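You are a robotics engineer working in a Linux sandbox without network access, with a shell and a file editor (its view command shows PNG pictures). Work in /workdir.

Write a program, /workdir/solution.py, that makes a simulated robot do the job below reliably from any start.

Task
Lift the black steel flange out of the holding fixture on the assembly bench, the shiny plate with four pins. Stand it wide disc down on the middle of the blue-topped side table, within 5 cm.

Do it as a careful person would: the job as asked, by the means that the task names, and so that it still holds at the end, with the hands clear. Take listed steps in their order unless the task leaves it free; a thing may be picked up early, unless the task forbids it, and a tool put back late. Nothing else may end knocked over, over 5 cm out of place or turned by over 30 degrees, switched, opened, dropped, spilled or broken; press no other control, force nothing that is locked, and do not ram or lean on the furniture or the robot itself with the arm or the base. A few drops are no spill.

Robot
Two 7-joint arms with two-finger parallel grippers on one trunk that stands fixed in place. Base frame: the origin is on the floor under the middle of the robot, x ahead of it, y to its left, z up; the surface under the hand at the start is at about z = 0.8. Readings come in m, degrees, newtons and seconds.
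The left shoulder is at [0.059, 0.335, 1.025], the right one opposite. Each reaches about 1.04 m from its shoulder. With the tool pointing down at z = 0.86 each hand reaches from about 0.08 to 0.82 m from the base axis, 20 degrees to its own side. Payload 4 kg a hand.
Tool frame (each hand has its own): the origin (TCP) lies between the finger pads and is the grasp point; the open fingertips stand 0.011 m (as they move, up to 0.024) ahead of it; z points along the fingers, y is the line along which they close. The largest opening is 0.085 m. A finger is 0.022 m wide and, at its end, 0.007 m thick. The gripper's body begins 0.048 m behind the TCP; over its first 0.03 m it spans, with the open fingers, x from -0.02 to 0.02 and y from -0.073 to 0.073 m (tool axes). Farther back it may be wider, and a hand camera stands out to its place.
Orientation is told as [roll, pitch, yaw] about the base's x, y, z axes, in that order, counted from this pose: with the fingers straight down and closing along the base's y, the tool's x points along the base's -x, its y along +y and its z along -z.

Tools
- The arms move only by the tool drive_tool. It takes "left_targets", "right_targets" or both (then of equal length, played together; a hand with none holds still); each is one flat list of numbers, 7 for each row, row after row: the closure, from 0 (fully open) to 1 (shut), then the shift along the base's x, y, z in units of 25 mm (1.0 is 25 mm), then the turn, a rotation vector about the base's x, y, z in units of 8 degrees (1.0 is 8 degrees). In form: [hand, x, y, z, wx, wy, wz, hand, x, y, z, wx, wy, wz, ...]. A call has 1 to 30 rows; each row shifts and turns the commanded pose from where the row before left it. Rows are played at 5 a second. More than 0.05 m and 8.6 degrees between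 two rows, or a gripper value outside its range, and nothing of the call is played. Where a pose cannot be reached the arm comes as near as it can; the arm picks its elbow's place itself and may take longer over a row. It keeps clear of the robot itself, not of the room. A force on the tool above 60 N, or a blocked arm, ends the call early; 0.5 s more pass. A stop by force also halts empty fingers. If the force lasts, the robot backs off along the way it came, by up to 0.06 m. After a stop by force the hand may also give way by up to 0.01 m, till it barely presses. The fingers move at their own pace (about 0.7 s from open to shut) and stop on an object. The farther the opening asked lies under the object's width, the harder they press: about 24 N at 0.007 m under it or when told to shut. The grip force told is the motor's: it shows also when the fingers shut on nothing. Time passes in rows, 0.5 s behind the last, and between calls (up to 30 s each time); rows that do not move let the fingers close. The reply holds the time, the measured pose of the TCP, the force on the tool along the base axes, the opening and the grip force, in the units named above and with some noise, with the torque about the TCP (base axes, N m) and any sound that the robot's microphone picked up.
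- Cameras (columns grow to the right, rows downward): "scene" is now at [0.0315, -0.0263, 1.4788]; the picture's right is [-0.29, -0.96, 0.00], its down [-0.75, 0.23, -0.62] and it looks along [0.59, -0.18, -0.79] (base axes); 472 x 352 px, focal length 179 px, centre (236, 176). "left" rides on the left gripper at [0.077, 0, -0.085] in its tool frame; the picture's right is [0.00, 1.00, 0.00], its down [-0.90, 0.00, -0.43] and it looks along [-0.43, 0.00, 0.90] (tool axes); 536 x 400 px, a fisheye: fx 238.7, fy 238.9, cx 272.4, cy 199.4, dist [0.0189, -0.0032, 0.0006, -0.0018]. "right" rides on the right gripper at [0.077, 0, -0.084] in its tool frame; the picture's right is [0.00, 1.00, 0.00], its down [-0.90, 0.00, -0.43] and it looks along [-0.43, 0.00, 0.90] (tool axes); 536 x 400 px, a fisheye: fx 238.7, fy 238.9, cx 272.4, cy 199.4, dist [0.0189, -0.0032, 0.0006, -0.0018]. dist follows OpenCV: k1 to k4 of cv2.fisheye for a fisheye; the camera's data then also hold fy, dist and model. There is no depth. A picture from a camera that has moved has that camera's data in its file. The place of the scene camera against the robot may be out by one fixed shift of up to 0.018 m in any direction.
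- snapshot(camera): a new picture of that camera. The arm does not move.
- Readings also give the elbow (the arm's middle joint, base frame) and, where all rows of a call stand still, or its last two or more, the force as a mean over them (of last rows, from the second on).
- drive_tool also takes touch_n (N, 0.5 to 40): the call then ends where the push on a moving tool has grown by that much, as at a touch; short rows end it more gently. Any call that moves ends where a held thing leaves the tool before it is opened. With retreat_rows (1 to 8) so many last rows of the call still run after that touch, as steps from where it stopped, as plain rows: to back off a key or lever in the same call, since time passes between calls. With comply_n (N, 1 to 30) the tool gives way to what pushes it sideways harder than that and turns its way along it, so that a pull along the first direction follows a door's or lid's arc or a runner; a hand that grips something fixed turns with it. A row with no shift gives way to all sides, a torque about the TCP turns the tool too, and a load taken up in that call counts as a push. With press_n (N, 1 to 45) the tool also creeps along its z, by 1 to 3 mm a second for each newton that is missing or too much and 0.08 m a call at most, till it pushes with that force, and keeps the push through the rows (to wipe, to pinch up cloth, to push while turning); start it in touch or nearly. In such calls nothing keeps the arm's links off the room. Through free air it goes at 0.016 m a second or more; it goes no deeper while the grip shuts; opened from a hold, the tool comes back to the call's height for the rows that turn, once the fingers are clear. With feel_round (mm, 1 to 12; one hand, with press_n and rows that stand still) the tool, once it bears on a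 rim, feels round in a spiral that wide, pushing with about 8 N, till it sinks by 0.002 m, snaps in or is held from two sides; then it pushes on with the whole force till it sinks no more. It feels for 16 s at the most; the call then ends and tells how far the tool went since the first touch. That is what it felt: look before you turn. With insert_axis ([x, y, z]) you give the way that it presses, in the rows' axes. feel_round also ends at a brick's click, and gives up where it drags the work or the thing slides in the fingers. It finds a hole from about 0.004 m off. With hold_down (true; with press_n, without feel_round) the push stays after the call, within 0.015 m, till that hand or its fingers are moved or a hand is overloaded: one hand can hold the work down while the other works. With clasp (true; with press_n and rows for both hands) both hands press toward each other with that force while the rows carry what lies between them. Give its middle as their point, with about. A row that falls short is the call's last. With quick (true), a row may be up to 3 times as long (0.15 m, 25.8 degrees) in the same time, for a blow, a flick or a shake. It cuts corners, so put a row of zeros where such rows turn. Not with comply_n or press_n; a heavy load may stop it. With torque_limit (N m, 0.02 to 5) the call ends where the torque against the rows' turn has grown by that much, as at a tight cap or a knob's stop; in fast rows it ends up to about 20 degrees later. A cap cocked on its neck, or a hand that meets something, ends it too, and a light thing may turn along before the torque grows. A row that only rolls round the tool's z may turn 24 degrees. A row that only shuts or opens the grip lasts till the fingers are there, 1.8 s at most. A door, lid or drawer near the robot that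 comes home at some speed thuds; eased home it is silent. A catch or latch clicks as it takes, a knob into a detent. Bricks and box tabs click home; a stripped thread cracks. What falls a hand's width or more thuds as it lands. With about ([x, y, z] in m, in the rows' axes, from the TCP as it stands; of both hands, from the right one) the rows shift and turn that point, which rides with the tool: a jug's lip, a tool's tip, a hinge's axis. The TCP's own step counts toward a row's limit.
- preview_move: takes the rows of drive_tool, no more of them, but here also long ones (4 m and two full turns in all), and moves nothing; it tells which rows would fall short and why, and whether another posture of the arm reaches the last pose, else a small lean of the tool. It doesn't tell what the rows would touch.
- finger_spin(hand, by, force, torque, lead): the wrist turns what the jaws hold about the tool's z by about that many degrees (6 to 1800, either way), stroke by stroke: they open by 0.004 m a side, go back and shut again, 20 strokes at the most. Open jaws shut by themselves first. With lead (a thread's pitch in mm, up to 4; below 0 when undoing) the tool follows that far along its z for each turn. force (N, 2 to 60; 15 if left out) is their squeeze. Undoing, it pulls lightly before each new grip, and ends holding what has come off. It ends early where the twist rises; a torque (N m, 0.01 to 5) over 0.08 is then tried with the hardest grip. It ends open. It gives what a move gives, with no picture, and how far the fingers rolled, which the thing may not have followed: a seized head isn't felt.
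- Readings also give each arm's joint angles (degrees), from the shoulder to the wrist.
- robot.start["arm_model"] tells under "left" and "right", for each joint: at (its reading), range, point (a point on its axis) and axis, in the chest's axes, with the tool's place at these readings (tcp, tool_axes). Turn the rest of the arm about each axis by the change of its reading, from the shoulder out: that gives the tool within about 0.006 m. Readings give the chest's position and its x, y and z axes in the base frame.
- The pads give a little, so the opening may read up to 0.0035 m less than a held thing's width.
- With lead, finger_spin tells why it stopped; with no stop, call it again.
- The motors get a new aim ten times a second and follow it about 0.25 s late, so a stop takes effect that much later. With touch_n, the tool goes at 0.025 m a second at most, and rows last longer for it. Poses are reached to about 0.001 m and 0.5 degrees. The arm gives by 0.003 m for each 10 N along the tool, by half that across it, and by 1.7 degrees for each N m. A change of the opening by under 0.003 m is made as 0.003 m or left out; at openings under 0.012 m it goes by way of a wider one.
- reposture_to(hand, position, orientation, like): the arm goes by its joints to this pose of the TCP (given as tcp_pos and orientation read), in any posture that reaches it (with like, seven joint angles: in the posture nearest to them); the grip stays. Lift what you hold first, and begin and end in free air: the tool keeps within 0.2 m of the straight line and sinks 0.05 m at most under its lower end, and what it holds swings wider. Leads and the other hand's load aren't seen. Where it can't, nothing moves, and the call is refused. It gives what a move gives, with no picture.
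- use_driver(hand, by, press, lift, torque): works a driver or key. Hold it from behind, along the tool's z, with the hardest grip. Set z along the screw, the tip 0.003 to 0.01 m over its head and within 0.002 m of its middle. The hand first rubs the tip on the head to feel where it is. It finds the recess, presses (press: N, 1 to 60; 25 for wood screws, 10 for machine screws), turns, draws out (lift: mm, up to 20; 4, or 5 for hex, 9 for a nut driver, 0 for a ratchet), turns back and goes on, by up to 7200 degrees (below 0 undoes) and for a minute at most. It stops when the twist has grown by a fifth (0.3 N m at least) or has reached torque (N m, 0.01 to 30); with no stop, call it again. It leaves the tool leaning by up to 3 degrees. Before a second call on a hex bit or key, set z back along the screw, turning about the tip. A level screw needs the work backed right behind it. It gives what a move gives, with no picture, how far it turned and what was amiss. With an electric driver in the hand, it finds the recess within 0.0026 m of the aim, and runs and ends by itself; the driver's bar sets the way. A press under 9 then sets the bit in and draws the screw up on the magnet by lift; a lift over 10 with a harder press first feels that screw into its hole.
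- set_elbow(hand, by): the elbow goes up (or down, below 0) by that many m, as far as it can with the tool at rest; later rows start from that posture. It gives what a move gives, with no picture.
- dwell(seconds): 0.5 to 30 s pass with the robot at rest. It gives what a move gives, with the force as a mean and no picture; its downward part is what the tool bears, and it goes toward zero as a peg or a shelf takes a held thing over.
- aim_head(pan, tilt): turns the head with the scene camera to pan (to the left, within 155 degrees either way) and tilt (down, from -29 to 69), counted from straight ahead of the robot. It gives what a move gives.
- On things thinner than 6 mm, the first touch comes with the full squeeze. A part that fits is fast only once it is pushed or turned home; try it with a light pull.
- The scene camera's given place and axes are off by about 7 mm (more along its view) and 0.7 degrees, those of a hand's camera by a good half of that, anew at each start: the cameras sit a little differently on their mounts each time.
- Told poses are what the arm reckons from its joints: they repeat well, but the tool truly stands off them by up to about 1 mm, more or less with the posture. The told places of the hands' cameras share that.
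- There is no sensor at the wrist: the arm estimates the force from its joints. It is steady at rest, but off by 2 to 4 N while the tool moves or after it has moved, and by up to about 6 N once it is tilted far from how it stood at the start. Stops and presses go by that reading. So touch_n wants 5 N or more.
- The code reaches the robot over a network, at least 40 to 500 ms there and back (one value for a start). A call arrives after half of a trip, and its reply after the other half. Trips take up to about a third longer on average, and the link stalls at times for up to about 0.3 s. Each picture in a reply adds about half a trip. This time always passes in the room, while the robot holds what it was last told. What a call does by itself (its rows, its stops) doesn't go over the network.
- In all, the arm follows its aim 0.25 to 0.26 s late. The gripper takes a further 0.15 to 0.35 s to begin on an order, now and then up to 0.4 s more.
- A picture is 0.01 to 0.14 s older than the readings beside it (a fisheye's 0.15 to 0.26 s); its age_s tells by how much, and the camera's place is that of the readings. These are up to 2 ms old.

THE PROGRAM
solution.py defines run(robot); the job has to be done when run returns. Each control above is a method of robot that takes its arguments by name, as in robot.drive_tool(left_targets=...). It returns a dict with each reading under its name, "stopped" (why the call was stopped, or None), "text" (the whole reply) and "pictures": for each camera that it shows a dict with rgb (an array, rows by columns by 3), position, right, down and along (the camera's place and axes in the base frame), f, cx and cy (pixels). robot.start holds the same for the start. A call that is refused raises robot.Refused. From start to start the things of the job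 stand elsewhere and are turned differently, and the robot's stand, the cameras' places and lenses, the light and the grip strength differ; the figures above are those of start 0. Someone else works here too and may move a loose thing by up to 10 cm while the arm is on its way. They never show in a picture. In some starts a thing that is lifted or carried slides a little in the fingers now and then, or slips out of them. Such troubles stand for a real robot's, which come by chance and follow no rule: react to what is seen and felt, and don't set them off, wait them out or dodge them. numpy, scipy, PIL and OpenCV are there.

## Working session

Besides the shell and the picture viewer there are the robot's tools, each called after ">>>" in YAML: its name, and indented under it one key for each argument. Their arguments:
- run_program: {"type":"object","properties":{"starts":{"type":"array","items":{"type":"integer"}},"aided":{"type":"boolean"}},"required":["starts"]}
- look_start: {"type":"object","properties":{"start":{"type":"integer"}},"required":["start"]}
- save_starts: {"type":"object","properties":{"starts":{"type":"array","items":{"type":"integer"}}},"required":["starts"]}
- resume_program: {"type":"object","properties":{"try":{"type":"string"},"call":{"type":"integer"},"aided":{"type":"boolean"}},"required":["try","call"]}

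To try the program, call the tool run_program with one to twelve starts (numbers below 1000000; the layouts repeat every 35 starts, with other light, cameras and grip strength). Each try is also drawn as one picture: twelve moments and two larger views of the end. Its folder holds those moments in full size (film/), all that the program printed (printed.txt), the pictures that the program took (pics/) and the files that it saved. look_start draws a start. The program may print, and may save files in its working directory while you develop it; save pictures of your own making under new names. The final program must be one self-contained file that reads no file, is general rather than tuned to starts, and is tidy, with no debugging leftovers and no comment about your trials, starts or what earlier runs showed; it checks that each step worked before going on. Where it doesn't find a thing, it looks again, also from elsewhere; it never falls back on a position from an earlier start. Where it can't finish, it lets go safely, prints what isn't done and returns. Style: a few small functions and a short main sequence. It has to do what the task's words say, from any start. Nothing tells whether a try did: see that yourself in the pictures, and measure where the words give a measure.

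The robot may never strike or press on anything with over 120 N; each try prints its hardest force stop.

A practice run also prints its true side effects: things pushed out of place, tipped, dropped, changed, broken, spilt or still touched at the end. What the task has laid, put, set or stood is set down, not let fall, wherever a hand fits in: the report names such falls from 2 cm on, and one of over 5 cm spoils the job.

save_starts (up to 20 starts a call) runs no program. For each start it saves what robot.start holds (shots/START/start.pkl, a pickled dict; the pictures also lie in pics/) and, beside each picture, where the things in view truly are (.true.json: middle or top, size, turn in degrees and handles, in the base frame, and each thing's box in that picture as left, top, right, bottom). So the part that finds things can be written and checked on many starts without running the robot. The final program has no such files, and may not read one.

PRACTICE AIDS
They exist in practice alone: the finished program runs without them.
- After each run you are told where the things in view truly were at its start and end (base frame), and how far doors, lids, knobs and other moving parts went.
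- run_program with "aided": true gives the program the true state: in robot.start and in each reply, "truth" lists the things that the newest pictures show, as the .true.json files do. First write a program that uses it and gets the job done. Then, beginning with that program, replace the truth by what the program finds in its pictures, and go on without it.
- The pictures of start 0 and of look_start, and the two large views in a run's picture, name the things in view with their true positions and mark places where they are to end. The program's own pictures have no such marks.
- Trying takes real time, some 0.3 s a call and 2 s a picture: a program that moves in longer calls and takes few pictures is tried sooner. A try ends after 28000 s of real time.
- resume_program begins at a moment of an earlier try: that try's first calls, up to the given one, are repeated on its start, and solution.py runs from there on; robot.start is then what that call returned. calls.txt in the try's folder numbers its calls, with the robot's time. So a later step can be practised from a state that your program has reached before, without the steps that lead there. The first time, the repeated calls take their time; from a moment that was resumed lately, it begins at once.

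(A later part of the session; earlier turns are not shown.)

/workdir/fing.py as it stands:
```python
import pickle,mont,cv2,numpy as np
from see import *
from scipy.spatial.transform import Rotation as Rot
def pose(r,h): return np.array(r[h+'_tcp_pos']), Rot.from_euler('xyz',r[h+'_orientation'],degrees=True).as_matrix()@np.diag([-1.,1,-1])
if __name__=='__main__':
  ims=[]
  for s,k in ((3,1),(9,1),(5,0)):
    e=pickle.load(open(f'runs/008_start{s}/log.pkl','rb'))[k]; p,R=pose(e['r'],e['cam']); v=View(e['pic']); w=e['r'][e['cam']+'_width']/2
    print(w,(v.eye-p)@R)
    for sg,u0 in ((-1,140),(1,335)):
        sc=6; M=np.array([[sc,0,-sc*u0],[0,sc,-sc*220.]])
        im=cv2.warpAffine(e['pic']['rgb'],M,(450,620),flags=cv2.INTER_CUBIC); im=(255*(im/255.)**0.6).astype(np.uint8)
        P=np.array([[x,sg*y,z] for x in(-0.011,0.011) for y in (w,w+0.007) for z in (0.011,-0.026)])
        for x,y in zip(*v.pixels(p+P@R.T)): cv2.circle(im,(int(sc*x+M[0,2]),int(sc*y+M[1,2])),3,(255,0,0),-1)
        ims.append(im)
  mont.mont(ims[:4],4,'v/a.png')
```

```bash
cd /workdir && ls && wc -l main.py && cat main.py
```

```text
aided1.py
aided2.py
cam.py
dbg.py
dr.py
drop.py
ev1.py
ev2.py
ev3.py
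ev4.py
ev5.py
ev6.py
ev7.py
fing.py
kin.py
lg.py
main.py
mont.py
o1.txt
ov.py
pics
runs
see.py
shots
show.py
solution.py
start0
sw.py
t1.py
t2.py
t3.py
tq.py
v
587 main.py
"""Lift the steel flange out of its fixture and stand it on the middle of the blue side table.

Where no one arm bears the flange at both places, the first stands it on the near corner of
the table and the second takes it on from there. Lengths are in m, in the base frame.
"""
from collections import namedtuple
from itertools import chain, product

import cv2
import numpy as np
from scipy.spatial.transform import Rotation

UP = np.array([0.0, 0.0, 1.0])
FINGERS_DOWN = np.diag([-1.0, 1.0, -1.0])

# Shapes of the things; a height counts from the thing's foot.
TABLE_Z = 0.8
DISC_R, DISC_H, HUB_H, RING_R, BORE_R = 0.055, 0.012, 0.065, 0.0215, 0.0125
POST_PITCH, FOOT_R, FOOT_H, COLLAR_R, COLLAR_H, PIN_R, PIN_H = 0.14, 0.024, 0.006, 0.022, 0.058, 0.003, 0.095
BRUSH_H = 0.15

# The arm: link lengths, masses at elbow, wrist and loaded TCP (kg), what the shoulder bears (N m).
UPPER_ARM, FOREARM, HAND = 0.4208, 0.3143, 0.31
MASSES = (1.98, 1.96, 2.28)
SHOULDER_LIMIT = 32.5
ELBOW_UP, ELBOW_OUT = 10, 70
# The gripper as boxes in tool axes: half x, half y, first z, last z.
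GRIPPER = ((0.011, 0.042, -0.01, 0.022), (0.0135, 0.048, -0.04, -0.008), (0.0115, 0.068, -0.09, -0.026),
           (0.02, 0.045, -0.09, -0.022), (0.04, 0.04, -0.3, -0.07))
OPEN, AJAR, SHUT = 0.0, 0.22, 1.0

HOVER, CLEARANCE, SAFE_Z, TOLERANCE, ATTEMPTS = 0.13, 0.032, 1.1, 0.025, 20

Table = namedtuple("Table", "centre sides half")
Flange = namedtuple("Flange", "foot axis")
Grasp = namedtuple("Grasp", "yaw tilt height swivel")


class Unfinished(Exception):
    """The job cannot be taken any further."""


# Geometry

def norm(v):
    return np.linalg.norm(v, axis=-1)


def unit(v):
    return v / norm(v)[..., None]


def apart(a, b):
    """Distance in plan."""
    return norm(a[..., :2] - b[..., :2])


def at_height(points, z):
    return points * [1, 1, 0] + np.multiply.outer(z, UP)


def heading(degrees):
    a = np.radians(degrees)
    return np.stack([np.cos(a), np.sin(a), 0 * a], -1)


def grid(centre, half, step):
    """Level square of points round centre."""
    g = np.arange(-half, half + step / 2, step)
    return centre + np.stack(np.meshgrid(g, g, [0.0], indexing="ij"), -1).reshape(-1, 3)


def tool_axes(yaw, tilt, axis=UP):
    """Fingers pointing down the axis, their tips tilted toward yaw, the camera on that side."""
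    lean = Rotation.from_rotvec(np.cross(UP, axis) / np.sinc(np.arccos(axis[2]) / np.pi))
    angles = np.stack(np.broadcast_arrays(yaw, -tilt, 180), -1)
    return (lean * Rotation.from_euler("ZYZ", angles, degrees=True)).as_matrix() @ FINGERS_DOWN


def nearest_on(table, points, inset):
    """Nearest places on the table that are at least inset from its edges."""
    local = (points - table.centre) @ table.sides.T
    return table.centre + np.clip(local, inset - table.half, table.half - inset) @ table.sides


# Seeing

class View:
    """A picture that is read at points of the base frame; nan where they are out of sight."""

    def __init__(self, picture, shift=0.0):
        self.cam, self.eye = picture, picture["position"] + shift
        self.axes = np.array([picture["right"], picture["down"], picture["along"]]).T
        log = np.log(cv2.GaussianBlur(picture["rgb"].astype(np.float32), (0, 0), 0.7) + 10)
        blue, light = log[..., 2] - log[..., 0], log[..., 1]
        bright = light > np.percentile(light, 70)
        self.blue = blue - np.median(blue[bright])
        self.light = light - np.median(light[bright])
        self.ground = self.light + 1.5 * self.blue

    def pixels(self, points):
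        x, y, z = np.moveaxis(np.float32((points - self.eye) @ self.axes), -1, 0)
        cam = self.cam
        if cam.get("model") == "fisheye":
            r = np.hypot(x, y) + 1e-9
            t = np.arctan2(r, z)
            s = np.where(t < 1.08, t * np.polyval(np.float32([*cam["dist"][::-1], 1]), t * t), 9) / r
        else:
            s = 1 / np.maximum(z, 1e-3)
        return cam["cx"] + cam["f"] * x * s, cam["cy"] + cam.get("fy", cam["f"]) * y * s

    def read(self, image, points):
        u, v = (np.float32(a).reshape(len(a), -1) for a in self.pixels(points))
        return cv2.remap(image, u, v, cv2.INTER_LINEAR, borderValue=np.nan).reshape(points.shape[:-1])

    def edge(self, image, points, outward):
        """How much brighter it is outside an edge than inside, from -1 to 1."""
        step = self.read(image, points + outward) - self.read(image, points - outward)
        return np.nan_to_num(step / (abs(step) + 0.4))


def best_fit(score, candidates, spread, gap=0.006):
    """Parameters that score best, by a random search that narrows round the best candidates."""
    rng, pool = np.random.default_rng(0), candidates
    for k, width in enumerate(np.geomspace(gap, gap / 6, 13)):
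        scores = np.concatenate([score(part, width) for part in np.array_split(pool, len(pool) // 5000 + 1)])
        best = pool[np.argsort(-scores)[:30]]
        pool = np.vstack([best, rng.normal(rng.choice(best, 1200), np.multiply(spread, 0.72 ** k))])
    return best[0], score(best[:1], 0.002)[0]


def camera_shift(view, tcp, axes, width):
    """Mounting error of a hand camera in tool axes, from the outline of the open finger pads."""
    outline = []
    for y in (-width / 2, width / 2):
        outline += [(0.011 * x, y, z, x, 0, 0) for x in (-1, 1) for z in np.linspace(-0.022, 0.006, 8)]
        outline += [(x, y, 0.011, 0, 0, 1) for x in np.linspace(-0.006, 0.006, 5)]
    points, outward = np.hsplit(np.array(outline), 2)

    def score(shifts, gap):
        return view.edge(view.light, tcp + (points - shifts[:, None]) @ axes.T, gap * outward @ axes.T).mean(1)
    shift, quality = best_fit(score, np.zeros((1, 3)), 0.005, 0.0036)
    return shift if quality > 0.38 else None


def find_table(view):
    """The blue patch of a table top's size."""
    step, count = 0.005, 401
    points = grid([0.7, 0.0, TABLE_Z], step * (count - 1) / 2, step).reshape(count, count, 3)
    blue = (view.read(view.blue, points) > 0.15) & (view.read(view.light, points) > -1.1)
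    patches, labels = cv2.connectedComponents(cv2.morphologyEx(np.uint8(blue), cv2.MORPH_OPEN, np.ones((7, 7))))
    for label in range(1, patches):
        centre, size, yaw = cv2.minAreaRect(np.float32(points[labels == label][:, :2]))
        filled = np.sum(labels == label) * step ** 2 / np.prod(size)
        if 0.5 < min(size) < 0.63 < max(size) < 0.74 and filled > 0.6:
            return Table(np.array([*centre, TABLE_Z]), heading([yaw, yaw + 90]), np.array(size) / 2)
    return None


def dark_spots(view, arms):
    """Places within reach that look like a dark disc on a brighter ground, the likeliest first."""
    points = grid([0.7, 0.0, TABLE_Z + 0.07], 0.7, 0.009)
    sight = unit(points - view.eye)
    hidden = np.min([norm(np.cross(sight, arm.pos + 0.08 * UP - view.eye)) for arm in arms], 0) < 0.12
    near = np.min([apart(points, arm.shoulder) for arm in arms], 0) < 0.9
    points, rays = points[near & ~hidden & (points[:, 0] > 0.35)], heading(np.arange(0, 360, 20))
    disc = view.read(view.light + 2 * abs(view.blue), points[:, None] + DISC_H * UP + 0.75 * DISC_R * rays)
    around = view.read(view.ground, points[:, None] + np.vstack([0.075 * rays, 0.1 * rays]))
    contrast = np.nan_to_num(np.percentile(around, 35, axis=1).clip(max=0) - np.median(disc, axis=1))
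    while contrast.max() > 0.3:
        spot = points[contrast.argmax()]
        contrast[apart(points, spot) < 0.15] = 0
        yield spot


def axis_of(lean):
    angle = norm(lean)[..., None]
    return np.concatenate([lean * np.sinc(angle / np.pi), np.cos(angle)], -1)


def rays_round(axis, count):
    a = np.linspace(0, 2 * np.pi, count, endpoint=False)[:, None]
    across = unit(np.cross(axis, [1.0, 0.01, 0.0]))
    return np.cos(a) * across + np.sin(a) * np.cross(axis, across)


def hub_score(view, top, rays, gap):
    """Fit of the bright ring on top of the hub and of the bore in it."""
    ring = view.edge(view.light, top + RING_R * rays, -gap * rays)
    bore = abs(view.edge(view.light, top + BORE_R * rays, gap * rays))
    return 0.6 * ring.mean(1) + 0.4 * bore.mean(1)


def flange_score(view, poses, gap):
    """Fit of the dark disc and the hub; a pose is the top of the hub and the lean of the axis (rad)."""
    top, axis = poses[:, None, :3], axis_of(poses[:, None, 3:])
    foot, rays = top - HUB_H * axis, rays_round(axis, 32)
    far_side = np.sum(rays * (view.eye - foot), -1, keepdims=True) < DISC_R
    rim = view.edge(view.ground, foot + far_side * DISC_H * axis + DISC_R * rays, gap * rays)
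    return 0.6 * rim.mean(1) + 0.4 * hub_score(view, top, rays[:, ::2], gap)


def find_flange(view, near):
    """The flange near a place, standing or leaning: each likely hub is tried at all depths and leans."""
    tops = grid(at_height(near, near[2] + HUB_H), 0.16, 0.003)
    sight = unit(view.eye - tops)
    likely = np.max([hub_score(view, tops[:, None], rays_round(axis, 16), 0.004)
                     for axis in (UP, sight[:, None])], 0)
    leans, fits = grid(0, 0.8, 0.08)[:, :2], []
    for _ in range(4):
        k = likely.argmax()
        likely[apart(tops, tops[k]) < 0.02] = -1
        poses = np.array([[*tops[k] + depth * sight[k], *lean]
                          for depth, lean in product(np.arange(-0.08, 0.07, 0.012), leans)])
        fits.append(best_fit(lambda p, gap: flange_score(view, p, gap), poses, [0.003, 0.003, 0.008, 0.06, 0.06]))
    pose, quality = max(fits, key=lambda fit: fit[1])
    if quality < 0.35:
        return None
    axis = axis_of(pose[3:]) if norm(pose[3:]) > 0.05 else UP
    return Flange(pose[:3] - HUB_H * axis, axis)


def find_posts(view, near):
    """Feet of the fixture's four posts, each a dark foot partly hidden by a bright collar."""
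    rays = heading(np.arange(0, 360, 24))

    def feet_of(poses):
        return poses[..., None, :3] + POST_PITCH / np.sqrt(2) * heading(poses[..., 3:] + np.arange(45, 360, 90))

    def score(poses, gap):
        feet = feet_of(poses).reshape(-1, 1, 3)
        facing = np.sum(unit(view.eye - feet) * rays, -1)
        foot = view.edge(view.light, feet + FOOT_H * UP + FOOT_R * rays, gap * rays)
        collar = view.edge(view.light, feet + COLLAR_H * UP + COLLAR_R * rays, -gap * rays)
        return (foot * (facing > -0.1) + collar * (facing > 0)).reshape(len(poses), -1).mean(1)
    poses = np.array([[*centre, yaw] for centre, yaw in product(grid(near, 0.18, 0.008), range(0, 90, 6))])
    pose, quality = best_fit(score, poses, [0.004, 0.004, 0.003, 3], 0.005)
    return at_height(feet_of(pose), near[2]) if quality > 0.26 else None


def find_brush(view, near):
    """Places on the bench over which a thin, upright stick of wood may stand."""
    feet = grid(near, 0.42, 0.005)
    stem = feet[:, None] + np.linspace(0.5, 0.87, 6)[:, None] * BRUSH_H * UP
    aside = 0.028 * unit(np.cross(stem - view.eye, UP))
    beside = np.minimum(view.read(view.blue, stem + aside), view.read(view.blue, stem - aside)).clip(max=0)
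    wooden = np.sum(beside - view.read(view.blue, stem) > 0.2, 1) >= 5
    return np.unique(np.round(feet[wooden] / 0.02) * 0.02, axis=0)


# Moving

class Arm:
    """One arm, with the pose and closure that it was last told."""

    def __init__(self, robot, hand):
        self.robot, self.hand, self.side = robot, hand, 1 if hand == "left" else -1
        self.shoulder = np.add(robot.start["arm_model"][hand]["point"][1], robot.start["chest position"])
        self.reply, self.closure, self.parked, self.unladen = robot.start, OPEN, False, 0.0
        self.shift, self.view = np.zeros(3), None
        self.pos, self.axes = self.measured()

    def reading(self, name):
        return self.reply[f"{self.hand}_{name}"]

    def measured(self):
        turn = Rotation.from_euler("xyz", self.reading("orientation"), degrees=True)
        return np.array(self.reading("tcp_pos")), turn.as_matrix() @ FINGERS_DOWN

    def grips(self):
        return self.closure == SHUT and 0.04 < self.reading("width") < 0.056

    def bears(self):
        return self.grips() and self.reading("finger_force") > 10 and self.reading("wrist_force")[2] < self.unladen - 6

    def bearing(self, points):
        offset = points - self.shoulder
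        return np.degrees(np.arctan2(offset[..., 1], offset[..., 0]))

    def elbow(self, pos, axes, swivel):
        """The elbow, from the shoulder, when swung outward by swivel degrees from its highest place."""
        wrist = pos - HAND * axes[..., 2] - self.shoulder
        span, along, swivel = norm(wrist)[..., None], unit(wrist), np.radians(swivel)[..., None]
        left = unit(np.cross(UP, along))
        middle = (UPPER_ARM ** 2 - FOREARM ** 2 + span ** 2) / (2 * span)
        swing = np.cos(swivel) * np.cross(along, left) + self.side * np.sin(swivel) * left
        return middle * along + np.sqrt((UPPER_ARM ** 2 - middle ** 2).clip(0)) * swing

    def overload(self, pos, axes, swivel):
        """N m by which holding the flange there overtaxes the shoulder; large near full stretch."""
        elbow, tcp = self.elbow(pos, axes, swivel), pos - self.shoulder
        wrist = tcp - HAND * axes[..., 2]
        moment = 9.81 * sum(mass * place for mass, place in zip(MASSES, (elbow, wrist, tcp)))
        torque = np.sum(moment[..., :2] * unit(elbow[..., :2]), -1)
        return (torque - SHOULDER_LIMIT).clip(0) + 500 * (norm(wrist) - 0.715).clip(0)

    def follow(self, poses, step=0.045, **options):
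        """Drive through poses (place, axes); False where the way was cut short."""
        rows, self.parked = [], False
        for pos, axes in poses:
            shift, turn = pos - self.pos, Rotation.from_matrix(axes @ self.axes.T).as_rotvec(degrees=True)
            count = int(max(norm(shift) / step, norm(turn) / 7)) + 1
            rows += [[self.closure, *shift / count / 0.025, *turn / count / 8]] * count
            self.pos, self.axes = pos, axes
        for part in np.array_split(rows, (len(rows) + 29) // 30):
            self.reply = self.robot.drive_tool(**{f"{self.hand}_targets": part.ravel().tolist()}, **options)
            if self.reply["stopped"]:
                break
        if self.reply["stopped"] or self.closure != SHUT:
            self.pos, self.axes = self.measured()
        return not self.reply["stopped"]

    def move(self, pos, **options):
        return self.follow([(pos, self.axes)], **options)

    def grip(self, closure):
        self.closure = closure
        self.move(self.pos)

    def travel(self, pos, axes):
        """Go a long way with an open hand, rising first."""
        self.closure = OPEN
        risen = at_height(self.pos, max(self.pos[2], min(pos[2], SAFE_Z)))
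        if not self.follow([(risen, self.axes), (pos, axes)]):
            raise Unfinished(f"the {self.hand} arm's way is blocked")

    def rest_pose(self):
        return self.shoulder + 0.45 * heading(10.0 * self.side) + 0.17 * UP, tool_axes(10 * self.side, 15)

    def ready(self):
        """Take up the working posture, at rest beside the work."""
        pos, axes = self.rest_pose()
        orientation = Rotation.from_matrix(axes @ FINGERS_DOWN).as_euler("xyz", degrees=True)
        self.reply = self.robot.reposture_to(hand=self.hand, position=pos.tolist(), orientation=orientation.tolist(),
                                             like=[-20, 30, -15, 70, 10, 60, 0])
        self.pos, self.axes = self.measured()
        self.parked = norm(self.pos - pos) < 0.02

    def park(self):
        if not self.parked:
            self.travel(*self.rest_pose())
            self.parked = True

    def swing_elbow(self, swivel):
        height = self.shoulder[2] + self.elbow(self.pos, self.axes, swivel)[2]
        if height < self.reading("elbow")[2] - 0.02:
            self.reply = self.robot.set_elbow(hand=self.hand, by=float(height - self.reading("elbow")[2]))

    def look(self):
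        picture = self.robot.snapshot(camera=self.hand)["pictures"][self.hand]
        tcp, axes = self.measured()
        if self.closure == OPEN:
            shift = camera_shift(View(picture), tcp, axes, self.reading("width"))
            self.shift = self.shift if shift is None else shift
        self.view = View(picture, axes @ self.shift)
        return self.view

    def views(self, place, height):
        """Views down on a place from above it, then from either side of that."""
        yaw, distance = self.bearing(place), apart(place, self.shoulder)
        back = np.interp(distance, (0.5, 0.7, 0.9), (0.06, 0.12, 0.26))
        for aside in (0, 0.06, -0.06):
            pos = place - back * heading(yaw) + aside * heading(yaw + 90) + height * UP
            self.travel(pos, tool_axes(yaw, np.interp(distance, (0.5, 0.7), (15, 25))))
            yield self.look()


def head_view(robot):
    return View(robot.snapshot(camera="scene")["pictures"]["scene"])


def head_views(robot):
    """What the head sees as it stands, then turned ahead and to either side."""
    yield head_view(robot)
    for pan in (30, -30, 0):
        robot.aim_head(pan=pan, tilt=50)
        yield head_view(robot)


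def first_find(views, find, *args):
    return next((found for found in (find(view, *args) for view in views) if found is not None), None)


# The job

class Workplace:
    """The table, and what stands up from the bench as columns: x, y, top, radius."""

    def __init__(self, robot, arms):
        rough = first_find(head_views(robot), find_table)
        if rough is None:
            raise Unfinished("the blue side table is not to be seen")
        self.table_arm, self.bench_arm = sorted(arms, key=lambda arm: apart(arm.shoulder, rough.centre))
        self.table = first_find(self.table_arm.views(rough.centre, 0.4), find_table)
        if self.table is None:
            raise Unfinished("the middle of the side table cannot be made out")
        self.robot, self.posts, self.bench_z, self.columns = robot, None, TABLE_Z, np.zeros((0, 4))

    def note_bench(self, arm, flange):
        """Find the posts round the flange and the brush, with the arm over them."""
        if self.posts is None:
            self.posts = first_find(chain([arm.view], arm.views(flange.foot, 0.2)), find_posts, flange.foot)
            if self.posts is None:
                raise Unfinished("the pins of the fixture cannot be made out")
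            self.bench_z = flange.foot[2]
        between = at_height((self.posts.mean(0) + self.table.centre) / 2, self.bench_z)
        brush = np.vstack([find_brush(view, between) for view in (head_view(self.robot), arm.view)])
        brush = brush[~self.over_table(brush, 0)]
        parts = (self.posts, COLLAR_H, COLLAR_R), (self.posts, PIN_H, PIN_R), (brush, BRUSH_H, 0.03)
        self.columns = np.array([(x, y, self.bench_z + h, r) for feet, h, r in parts for x, y, _ in feet])

    def room(self, points):
        """Distances in plan from points to the side of each column."""
        return apart(points[..., None, :], self.columns) - self.columns[:, 3]

    def over_table(self, points, inset=DISC_R + 0.02):
        return apart(nearest_on(self.table, points, inset), points) < 1e-6

    def beneath(self, points):
        return at_height(points, np.where(self.over_table(points), TABLE_Z, self.bench_z))

    def passing_height(self, points):
        """Height at which the foot of the flange passes safely over these places."""
        tops = np.where(self.room(points) < DISC_R + 0.035, self.columns[:, 2], 0).max(-1)
        return np.maximum(self.beneath(points)[..., 2], tops) + CLEARANCE

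    def arm_for(self, place):
        near = apart(place, self.table_arm.shoulder) < max(0.7, apart(place, self.bench_arm.shoulder))
        return self.table_arm if near else self.bench_arm

    def goal_for(self, arm):
        return self.table.centre if arm is self.table_arm else nearest_on(self.table, arm.shoulder, 0.13)

    def is_done(self, flange):
        return flange.axis is UP and norm(flange.foot - self.table.centre) < TOLERANCE


def guesses(robot, arms, last):
    """Places where the flange may be: where it was last, then what the head sees."""
    if last is not None:
        yield last
    for arm in arms:
        arm.park()
    for view in head_views(robot):
        yield from dark_spots(view, arms)


def locate(robot, arms, work, last):
    """The flange, and the arm that is to take it, looking down on it."""
    for guess in guesses(robot, arms, last):
        arm = work.arm_for(guess)
        for other in arms:
            if other is not arm:
                other.park()
        flange = first_find(arm.views(guess, 0.24), find_flange, guess)
        if flange is not None:
            return arm, flange
    raise Unfinished("the flange is not to be seen with its hub upward")


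def gripper_room(pos, axes, columns):
    """Least distance from the gripper, in each of many poses, to the tops of the columns."""
    points = np.array([(x, y, top - depth) + r * ray for x, y, top, r in columns
                       for ray, depth in product(heading(np.arange(0, 360, 30)), (0, 0.015, 0.03))]).reshape(-1, 3)
    room = np.ones(len(pos))
    x, y, z = np.moveaxis((points - pos[:, None]) @ axes, -1, 0)
    for half_x, half_y, first, last in GRIPPER:
        beyond = np.stack([abs(x) - half_x, abs(y) - half_y, np.maximum(first - z, z - last)], -1)
        room = np.minimum(room, (norm(beyond.clip(0)) + beyond.max(-1).clip(max=0)).min(1, initial=1))
    return room


def plan_grasp(arm, work, flange):
    """A deep, upright grasp of the hub that clears the posts and that the shoulder bears."""
    options = product(range(-40, 41, 5), range(13, 57, 3), (0.043, 0.047, 0.051, 0.055, 0.058), (ELBOW_UP, ELBOW_OUT))
    turn, tilt, height, swivel = np.array(list(options)).T
    yaw, goal = arm.bearing(flange.foot) + turn, work.goal_for(arm)
    pos, axes = flange.foot + np.outer(height, flange.axis), tool_axes(yaw, tilt, flange.axis)
    held = ((pos, axes), (pos + HOVER * UP, axes), (pos + HOVER * UP, tool_axes(yaw, tilt)),
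            (goal + np.outer(height, UP), tool_axes(arm.bearing(goal), tilt)))
    overload = np.max([arm.overload(*pose, swivel) for pose in held], 0)
    room = gripper_room(pos, axes, work.columns[work.room(flange.foot) < 0.2])
    cost = (tilt / 10 + abs(turn) / 40 + 150 * height + swivel / 60 + 1.5 * overload + 10 * (overload - 1.1).clip(0)
            + 300 * (0.008 - room).clip(0) + 1000 * (0.004 - room).clip(0))
    return Grasp(*(values[cost.argmin()] for values in (yaw, tilt, height, swivel)))


def plan_route(arm, work, start, grasp):
    """Places for the foot of the flange on a low curve to the goal, between the posts and round the brush."""
    goal, t = work.goal_for(arm), np.linspace(0, 1, 40)[:, None]
    low, high = np.minimum(start, goal), np.maximum(start, goal)
    bends = np.array(list(product(np.linspace(low[0], high[0] + 0.35, 25), np.linspace(low[1], high[1], 9), [0])))
    paths = at_height((1 - t) ** 2 * start + 2 * t * (1 - t) * bends[:, None] + t ** 2 * goal, 0)
    steps = norm(np.diff(paths, axis=1, prepend=paths[:, :1]))
    gone = steps.cumsum(1)
    ramps = (abs(gone[:, None] - gone[..., None]) - 0.03).clip(0)
    paths = at_height(paths, np.max(work.passing_height(paths)[:, None] - ramps, -1))
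    axes = tool_axes(arm.bearing(paths).ravel(), grasp.tilt).reshape(*paths.shape, 3)
    overload = arm.overload(paths + grasp.height * UP, axes, grasp.swivel)
    crowding = (1 - work.room(paths).min(-1) / (DISC_R - 0.01)).clip(0)
    cost = np.sum(steps * (1 + 5 * (paths[..., 2] - TABLE_Z) + 5 * crowding + 3 * overload), 1)
    best = cost.argmin()
    even = np.linspace(0, gone[best, -1], int(gone[best, -1] / 0.02) + 2)
    return np.stack([np.interp(even, gone[best], values) for values in paths[best].T], -1)


def take(arm, work, flange):
    """Shut the fingers on the hub, after a last look from close by; gives the flange and the grasp."""
    for _ in range(4):
        grasp = plan_grasp(arm, work, flange)
        axes, arm.closure = tool_axes(grasp.yaw, grasp.tilt, flange.axis), AJAR
        arm.follow([(flange.foot + HOVER * flange.axis, axes)])
        if grasp.swivel == ELBOW_OUT:
            arm.swing_elbow(grasp.swivel)
        before, flange = flange, find_flange(arm.look(), flange.foot)
        if flange is None:
            return None
        if apart(flange.foot, before.foot) < 0.005 and norm(flange.axis - before.axis) < 0.1:
            arm.unladen = arm.reading("wrist_force")[2]
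            way = [(flange.foot + height * flange.axis, axes) for height in (0.11, grasp.height)]
            if not arm.follow(way, step=0.005, touch_n=10):
                return None
            arm.grip(SHUT)
            return (flange, grasp) if arm.grips() else None
    return None


def carry(arm, work, flange, grasp):
    """Raise the flange, edge it away from the nearest post, lift it out and bring it over the goal."""
    places = grid(flange.foot + 0.018 * UP, 0.012, 0.002)
    room = work.room(places).min(-1).clip(max=DISC_R + 0.01)
    free, hold = places[np.argmax(room - 0.1 * apart(places, flange.foot))], grasp.height * flange.axis
    route = plan_route(arm, work, free, grasp)
    top = at_height(free, max(free[2], route[0, 2] + DISC_R * norm(flange.axis[:2])))
    if not (arm.follow([(arm.pos + 0.018 * UP, arm.axes), (free + hold, arm.axes)], step=0.005) and arm.bears()
            and arm.move(top + hold, step=0.008) and arm.bears()):
        return False
    route = np.vstack([top, route[1:], work.goal_for(arm) + CLEARANCE * UP])
    yaws = arm.bearing(route) + np.linspace(grasp.yaw - arm.bearing(top), 0, len(route))
    return arm.follow(zip(route + grasp.height * UP, tool_axes(yaws, grasp.tilt)), step=0.03) and arm.bears()


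def let_go(arm):
    """Lower what is held till it is borne, open and draw back; True if it was set down by touch."""
    stood = False
    if arm.closure == SHUT and not arm.bears():
        arm.grip(SHUT)
    if arm.grips():
        arm.move(at_height(arm.pos, TABLE_Z + 0.02), step=0.003, touch_n=14)
        stood = arm.grips() and "force" in (arm.reply["stopped"] or "")
    if arm.closure != OPEN:
        arm.grip(AJAR)
        across = arm.axes[:, 1]
        arm.move(arm.pos + 0.08 * unit(UP - across[2] * across), step=0.02)
    return stood


def move_flange(robot, arms):
    work, last, stood = Workplace(robot, arms), None, False
    for _ in range(ATTEMPTS):
        arm, flange = locate(robot, arms, work, last)
        if stood and work.is_done(flange):
            return
        last = flange.foot
        if arm is work.arm_for(flange.foot):
            if work.posts is None or not work.over_table(flange.foot):
                work.note_bench(arm, flange)
            taken = take(arm, work, flange)
            carried = taken is not None and carry(arm, work, *taken)
            stood = let_go(arm) and carried
            last = work.beneath(arm.pos)
    raise Unfinished("the flange could not be kept in the fingers")


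def run(robot):
    arms = [Arm(robot, "left"), Arm(robot, "right")]
    try:
        for arm in arms:
            arm.ready()
        move_flange(robot, arms)
        for arm in arms:
            arm.park()
        print("The flange stands on the middle of the side table.")
    except (Unfinished, robot.Refused) as reason:
        for arm in arms:
            let_go(arm)
        print(f"Not done: the flange is not known to stand on the middle of the side table: {reason}.")
```

```bash
cd /workdir && cat dbg.py drop.py && cat dr.py && cat t2.py && ls runs | tail -30
```

```text
# ---- development harness
import pickle as _pk, time as _tm, traceback as _tb
_LOG=[]; _TXT=[]
def _fmt(x):
    if isinstance(x,(np.ndarray,list,tuple)) and not hasattr(x,'_fields'):
        try: return str(np.round(np.array(x,float),4).tolist())
        except Exception: return '('+', '.join(_fmt(y) for y in x)+')'
    if hasattr(x,'_fields'): return type(x).__name__+'('+', '.join(_fmt(y) for y in x)+')'
    if isinstance(x,(float,np.floating)): return f'{x:.3f}'
    return str(x)[:60]
_TR={}
class _Rb:
    def __init__(s,r): s.r=r; s.start=r.start; s.Refused=r.Refused; s.last=r.start
    def __getattr__(s,n):
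        def f(**k):
            q=getattr(s.r,n)(**k)
            for t in q.get('truth',[]): _TR[t['name']]=t
            fl=_TR.get('dark drive flange',{}); fl=f"T{fl.get('centre')} {fl.get('tilt')}" if fl else ''
            if n=='snapshot':
                _LOG.append(dict(cam=k['camera'],pic=q['pictures'][k['camera']],r={a:b for a,b in s.last.items() if a not in('pictures','text')},truth=dict(_TR)))
                _TXT.append(f"  snap {len(_LOG)-1} {k['camera']} {fl}")
            else:
                s.last=q; h=k.get('hand') or ('left' if 'left_targets' in k else 'right')
                ex=[(a,q[a]) for a in q if not a.startswith(('left_','right_','chest','head','text','truth','pict','clock','stop','left joints','right joints'))]
                _TXT.append(f"  {n[:5]} {h[0]} t{q['clock']} n{len(k.get(h+'_targets',[]))//7} {q[h+'_tcp_pos']} F{q[h+'_wrist_force']} w{q[h+'_width']} g{q[h+'_finger_force']} e{np.round(q[h+'_elbow'],2).tolist()} j{[round(x) for x in q[h+'_joint angles']]} {(q['stopped'] or '')[:80]} {ex or ''} {fl}")
            return q
        return f
def _wrap(name,show=lambda r:_fmt(r)):
    g=globals()[name]
    def f(*a,**k):
        t=_tm.process_time(); r=g(*a,**k); _TXT.append(f"{name} {_tm.process_time()-t:.1f}s {show(r)}"); return r
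    globals()[name]=f
for _n in('find_table','find_flange','find_posts','camera_shift','plan_grasp','carry','let_go'): _wrap(_n)
_wrap('best_fit',lambda r:f'q={r[1]:.2f}'); _wrap('find_brush',lambda r:f'{len(r)} {_fmt(r[::4,:2])}'); _wrap('plan_route',lambda r:_fmt(np.round(r[::4],2)))
_run=run
def run(robot):
    try: _run(_Rb(robot))
    except Exception: print(_tb.format_exc()[-900:])
    finally:
        _pk.dump(_LOG,open('log.pkl','wb')); open('log.txt','w').write('\n'.join(_TXT)+'\n')

# ---- development only: let the first carry lose the flange at a chosen row
_follow=Arm.follow; _DROP=[None]
def _f(self,poses,step=0.045,**o):
    poses=list(poses)
    if len(poses)>15 and _DROP[0] is None:
        k=_DROP[0]=_K[int(self.robot.start['pictures']['scene']['rgb'].sum())%len(_K)]
        rows=[]; p,R=self.pos,self.axes
        for i,(q,A) in enumerate(poses[:k+4]):
            rows+=[1.0 if i<k else 0.38,*(q-p)/0.025,*Rotation.from_matrix(A@R.T).as_rotvec(degrees=True)/8]; p,R=q,A
        self.reply=self.robot.drive_tool(**{self.hand+'_targets':[float(x) for x in rows]}); self.pos,self.axes=self.measured()
        _TXT.append(f'DROP {k}'); print('drop',k); return False
    return _follow(self,poses,step,**o)
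Arm.follow=_f
_K=[0,1,2,3,4,5]
import pickle,glob,sys,re,cv2,mont
from main import *
ims=[]
for d in sorted(glob.glob(sys.argv[1]),key=lambda d:int(d.split('start')[1])):
    T=open(d+'/log.txt').read().split('\n'); k=[i for i,l in enumerate(T) if l.startswith('DROP')]
    if not k: continue
    k=k[0]; L=pickle.load(open(d+'/log.pkl','rb'))
    n=[int(l.split()[1]) for l in T[k:] if l.startswith('  snap') and 'scene' not in l][0]
    e=L[n]; f=e['truth']['dark drive flange']; print(d,T[k],n,f['centre'],f['tilt'],[l[:90] for l in T[k:] if l.startswith('find_fl')][0])
    v=View(e['pic']); u,w=v.pixels(np.array([f['centre']])); s=2.6
    im=cv2.warpAffine(e['pic']['rgb'],np.array([[s,0,190-s*u[0]],[0,s,190-s*w[0]]]),(380,380),flags=cv2.INTER_CUBIC)
    cv2.putText(im,d.split('start')[1]+' '+T[k],(5,20),0,.7,(255,0,0),2); ims.append(im)
mont.mont(ims,5,'v/a.png')
import pickle,time,types
from main import *
from ev3 import truth
np.set_printoptions(precision=3,suppress=True,linewidth=170)
seen=set()
for s in range(35):
    st=pickle.load(open(f'shots/{s}/start.pkl','rb')); T=truth(s); tb=np.array(T['side table']['top']); f=Flange(np.r_[T['dark drive flange']['centre'][:2],0.87],UP)
    if tuple(f.foot) in seen: continue
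    seen.add(tuple(f.foot))
    rb=types.SimpleNamespace(start=st); arms=[Arm(rb,'left'),Arm(rb,'right')]
    w=Workplace.__new__(Workplace); w.table=Table(tb,heading([0,90]),np.array([.33,.28])); w.bench_z=0.87
    w.table_arm,w.bench_arm=sorted(arms,key=lambda a:apart(a.shoulder,w.table.centre)); a=w.bench_arm
    P=[tb[:2]-np.sign(tb[1])*np.array([0.15+i,0.67+j]) for i in(-.07,.07) for j in(-.07,.07)]
    w.columns=np.array([(x,y,0.87+h,r) for h,r in((COLLAR_H,COLLAR_R),(PIN_H,PIN_R)) for x,y in P])
    g=plan_grasp(a,w,f); R=tool_axes(g.yaw,g.tilt); p=f.foot+g.height*UP
    r=plan_route(a,w,f.foot,g)
    print(s,f.foot[:2],np.array(g),'room %.1f over %.1f route over %.1f pass %.0f'%(1000*gripper_room(p[None],R[None],w.columns)[0],a.overload(p,R,g.swivel),a.overload(r+g.height*UP,tool_axes(a.bearing(r),g.tilt),g.swivel).max(),1000*w.room(r)[:,4:].min()))
004_start2
005_start2
006_start2
007_start10
008_start0
008_start1
008_start12
008_start3
008_start5
008_start7
008_start8
008_start9
009_start0
009_start10
009_start26
009_start3
009_start5
009_start7
009_start8
009_start9
010_start1
010_start11
010_start12
010_start13
010_start14
010_start18
010_start2
010_start22
010_start4
010_start6
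```

```bash
cd /workdir && python dr.py 'runs/010_*' 2>&1 | cut -c1-220; cat ev7.py; cat ev3.py
```

```text
runs/010_start1 DROP 2 6 [0.747, 0.261, 0.926] 31 find_flange 0.7s Flange([0.7421, 0.2446, 0.8958], [0.042, 0.4972, 0.8666])
runs/010_start2 DROP 1 6 [0.775, 0.301, 0.902] 0 find_flange 0.3s Flange([0.7726, 0.3006, 0.8702], [0.0, 0.0, 1.0])
runs/010_start4 DROP 3 6 [0.718, 0.312, 0.925] 28 find_flange 0.6s Flange([0.7321, 0.3154, 0.8696], [-0.1795, 0.2395, 0.9542])
runs/010_start6 DROP 3 6 [0.731, 0.261, 0.926] 31 find_flange 0.6s Flange([0.7271, 0.2458, 0.8962], [0.019, 0.5071, 0.8617])
runs/010_start11 DROP 4 9 [0.697, 0.349, 0.902] 0 find_flange 0.3s Flange([0.6951, 0.3491, 0.8692], [0.0, 0.0, 1.0])
runs/010_start12 DROP 3 6 [0.74, 0.354, 0.957] 0 find_flange 0.3s Flange([0.738, 0.3519, 0.9233], [0.0, 0.0, 1.0])
runs/010_start13 DROP 1 6 [0.765, 0.307, 0.907] 5 find_flange 0.3s Flange([0.7624, 0.3116, 0.8735], [0.0308, -0.0771, 0.9965])
runs/010_start14 DROP 1 6 [0.93, 0.295, 0.905] 123 find_flange 0.6s None
runs/010_start18 DROP 3 6 [0.8, 0.358, 0.927] 32 find_flange 0.6s Flange([0.7939, 0.3387, 0.8968], [0.0789, 0.5262, 0.8467])
runs/010_start22 DROP 1 9 [0.795, 0.35, 0.902] 0 find_flange 0.3s Flange([0.7926, 0.3478, 0.8696], [0.0, 0.0, 1.0])
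import pickle,glob,sys,time
import main
from main import *
from fing import pose
np.set_printoptions(precision=1,suppress=True,linewidth=170)
Q=[]; bf=main.best_fit
def spy(*a,**k):
    r=bf(*a,**k); Q.append(r); return r
main.best_fit=spy
rng=np.random.default_rng(1); E={}
for d in sorted(glob.glob(sys.argv[1])):
    L=pickle.load(open(d+'/log.pkl','rb')); S={}; n=0
    for i,e in enumerate(L):
        h=e['cam']
        if h=='scene': continue
        t=e['truth']['dark drive flange']; tcp,R=pose(e['r'],h); c=np.array(t['centre']); far=e['r'][h+'_width']>0.08
        if far and (h not in S): S[h]=camera_shift(View(e['pic']),tcp,R,e['r'][h+'_width'])
        if i<2 or t['tilt']>60: continue
        n+=1
        if n>int(sys.argv[2]): break
        near=np.r_[c[:2]+rng.uniform(-.04,.04,2),0.87 if c[2]>0.86 else 0.8]
        t0=time.time(); Q.clear(); g=find_flange(View(e['pic'],R@S[h]),near); q=np.array([x[1] for x in Q])
        if g is None: print(d,i,'NONE',t['tilt'],q*100); continue
        err=(g.foot+0.0325*g.axis-c)*1000; dt=np.degrees(np.arccos(g.axis[2]))-t['tilt']
        E.setdefault((far,t['tilt']>10),[]).append(np.r_[err,dt,q.max()*100,q.argmax()])
        if abs(err).max()>(9 if far else 4) or abs(dt)>3.5: print(d,i,far,t['tilt'],err,round(dt),q*100,round(time.time()-t0,1))
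for k in E:
    e=np.array(E[k]); print(k,len(e),e.mean(0),e.std(0),abs(e).max(0),e[:,4].min())
import pickle,json,time
from see import *
from fing import pose
np.set_printoptions(precision=2,suppress=True,linewidth=170)
def truth(s):
    T={}
    for c in('scene','left','right'):
        for t in json.load(open(f'shots/{s}/pics/000_{c}.true.json'))['things']: T[t['name']]=t
    return T
def hidden(view,points,hands):
    rays=unit(points-view.eye)
    return np.min([norm(np.cross(rays,h-view.eye)) for h in hands],0)<0.075
def spots(view,hands):
    points=grid(np.array([0.7,0,0.88]),0.9,0.008).reshape(-1,3)
    points=points[(points[:,0]>0.25)&(points[:,0]<1.1)]
    rays=heading(np.arange(0,360,20))
    inner=view.read(view.ground,points[:,None]+np.vstack([0.02*rays[::2],0.04*rays]))
    outer=view.read(view.ground,points[:,None]+np.vstack([0.08*rays,0.11*rays]))
    s=np.minimum(np.percentile(outer,30,axis=1),0)-np.maximum(np.percentile(inner,60,axis=1),-1.5)
    s=np.nan_to_num(s,nan=-9); s[hidden(view,points,hands)]=-9
    out=[]
    for k in range(3):
        i=s.argmax(); out.append((points[i],s[i])); s[norm(points-points[i])<0.15]=-9
    return out
def table(view):
    step=0.005
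    points = grid(np.array([0.7, 0.0, TABLE_Z]), 1.0, step)
    blue, light = view.read(view.blue, points), view.read(view.light, points)
    out=[]
    for th in (0.13,0.18,0.25):
        mask = cv2.morphologyEx(np.uint8((blue > th) & (light > -1.1)), cv2.MORPH_OPEN, np.ones((7, 7)))
        count, labels, stats, _ = cv2.connectedComponentsWithStats(mask)
        k=1+np.argmax(stats[1:,4])
        centre, size, yaw = cv2.minAreaRect(np.float32(points[labels == k][:, :2]))
        out.append(np.r_[centre,sorted(size),stats[k,4]*step**2])
    return out,np.median(blue[labels==k]),np.median(light[labels==k])
if __name__=='__main__':
  for s in range(35):
    st=pickle.load(open(f'shots/{s}/start.pkl','rb')); T=truth(s); v=View(st['pictures']['scene'])
    hands=[p-R[:,2]*d for p,R in(pose(st,'left'),pose(st,'right')) for d in(0.02,0.07,0.12,0.17)]
    f=np.array(T['dark drive flange']['centre']); t=time.time(); o=spots(v,hands); t=time.time()-t
    tb,b,l=table(v)
    print(s,(o[0][0]-f)[:2],np.array([x[1] for x in o]),'|',*[x-np.r_[T['side table']['top'][:2],0,0,0] for x in tb],round(float(b),2),round(float(l),2),round(t,1))
```

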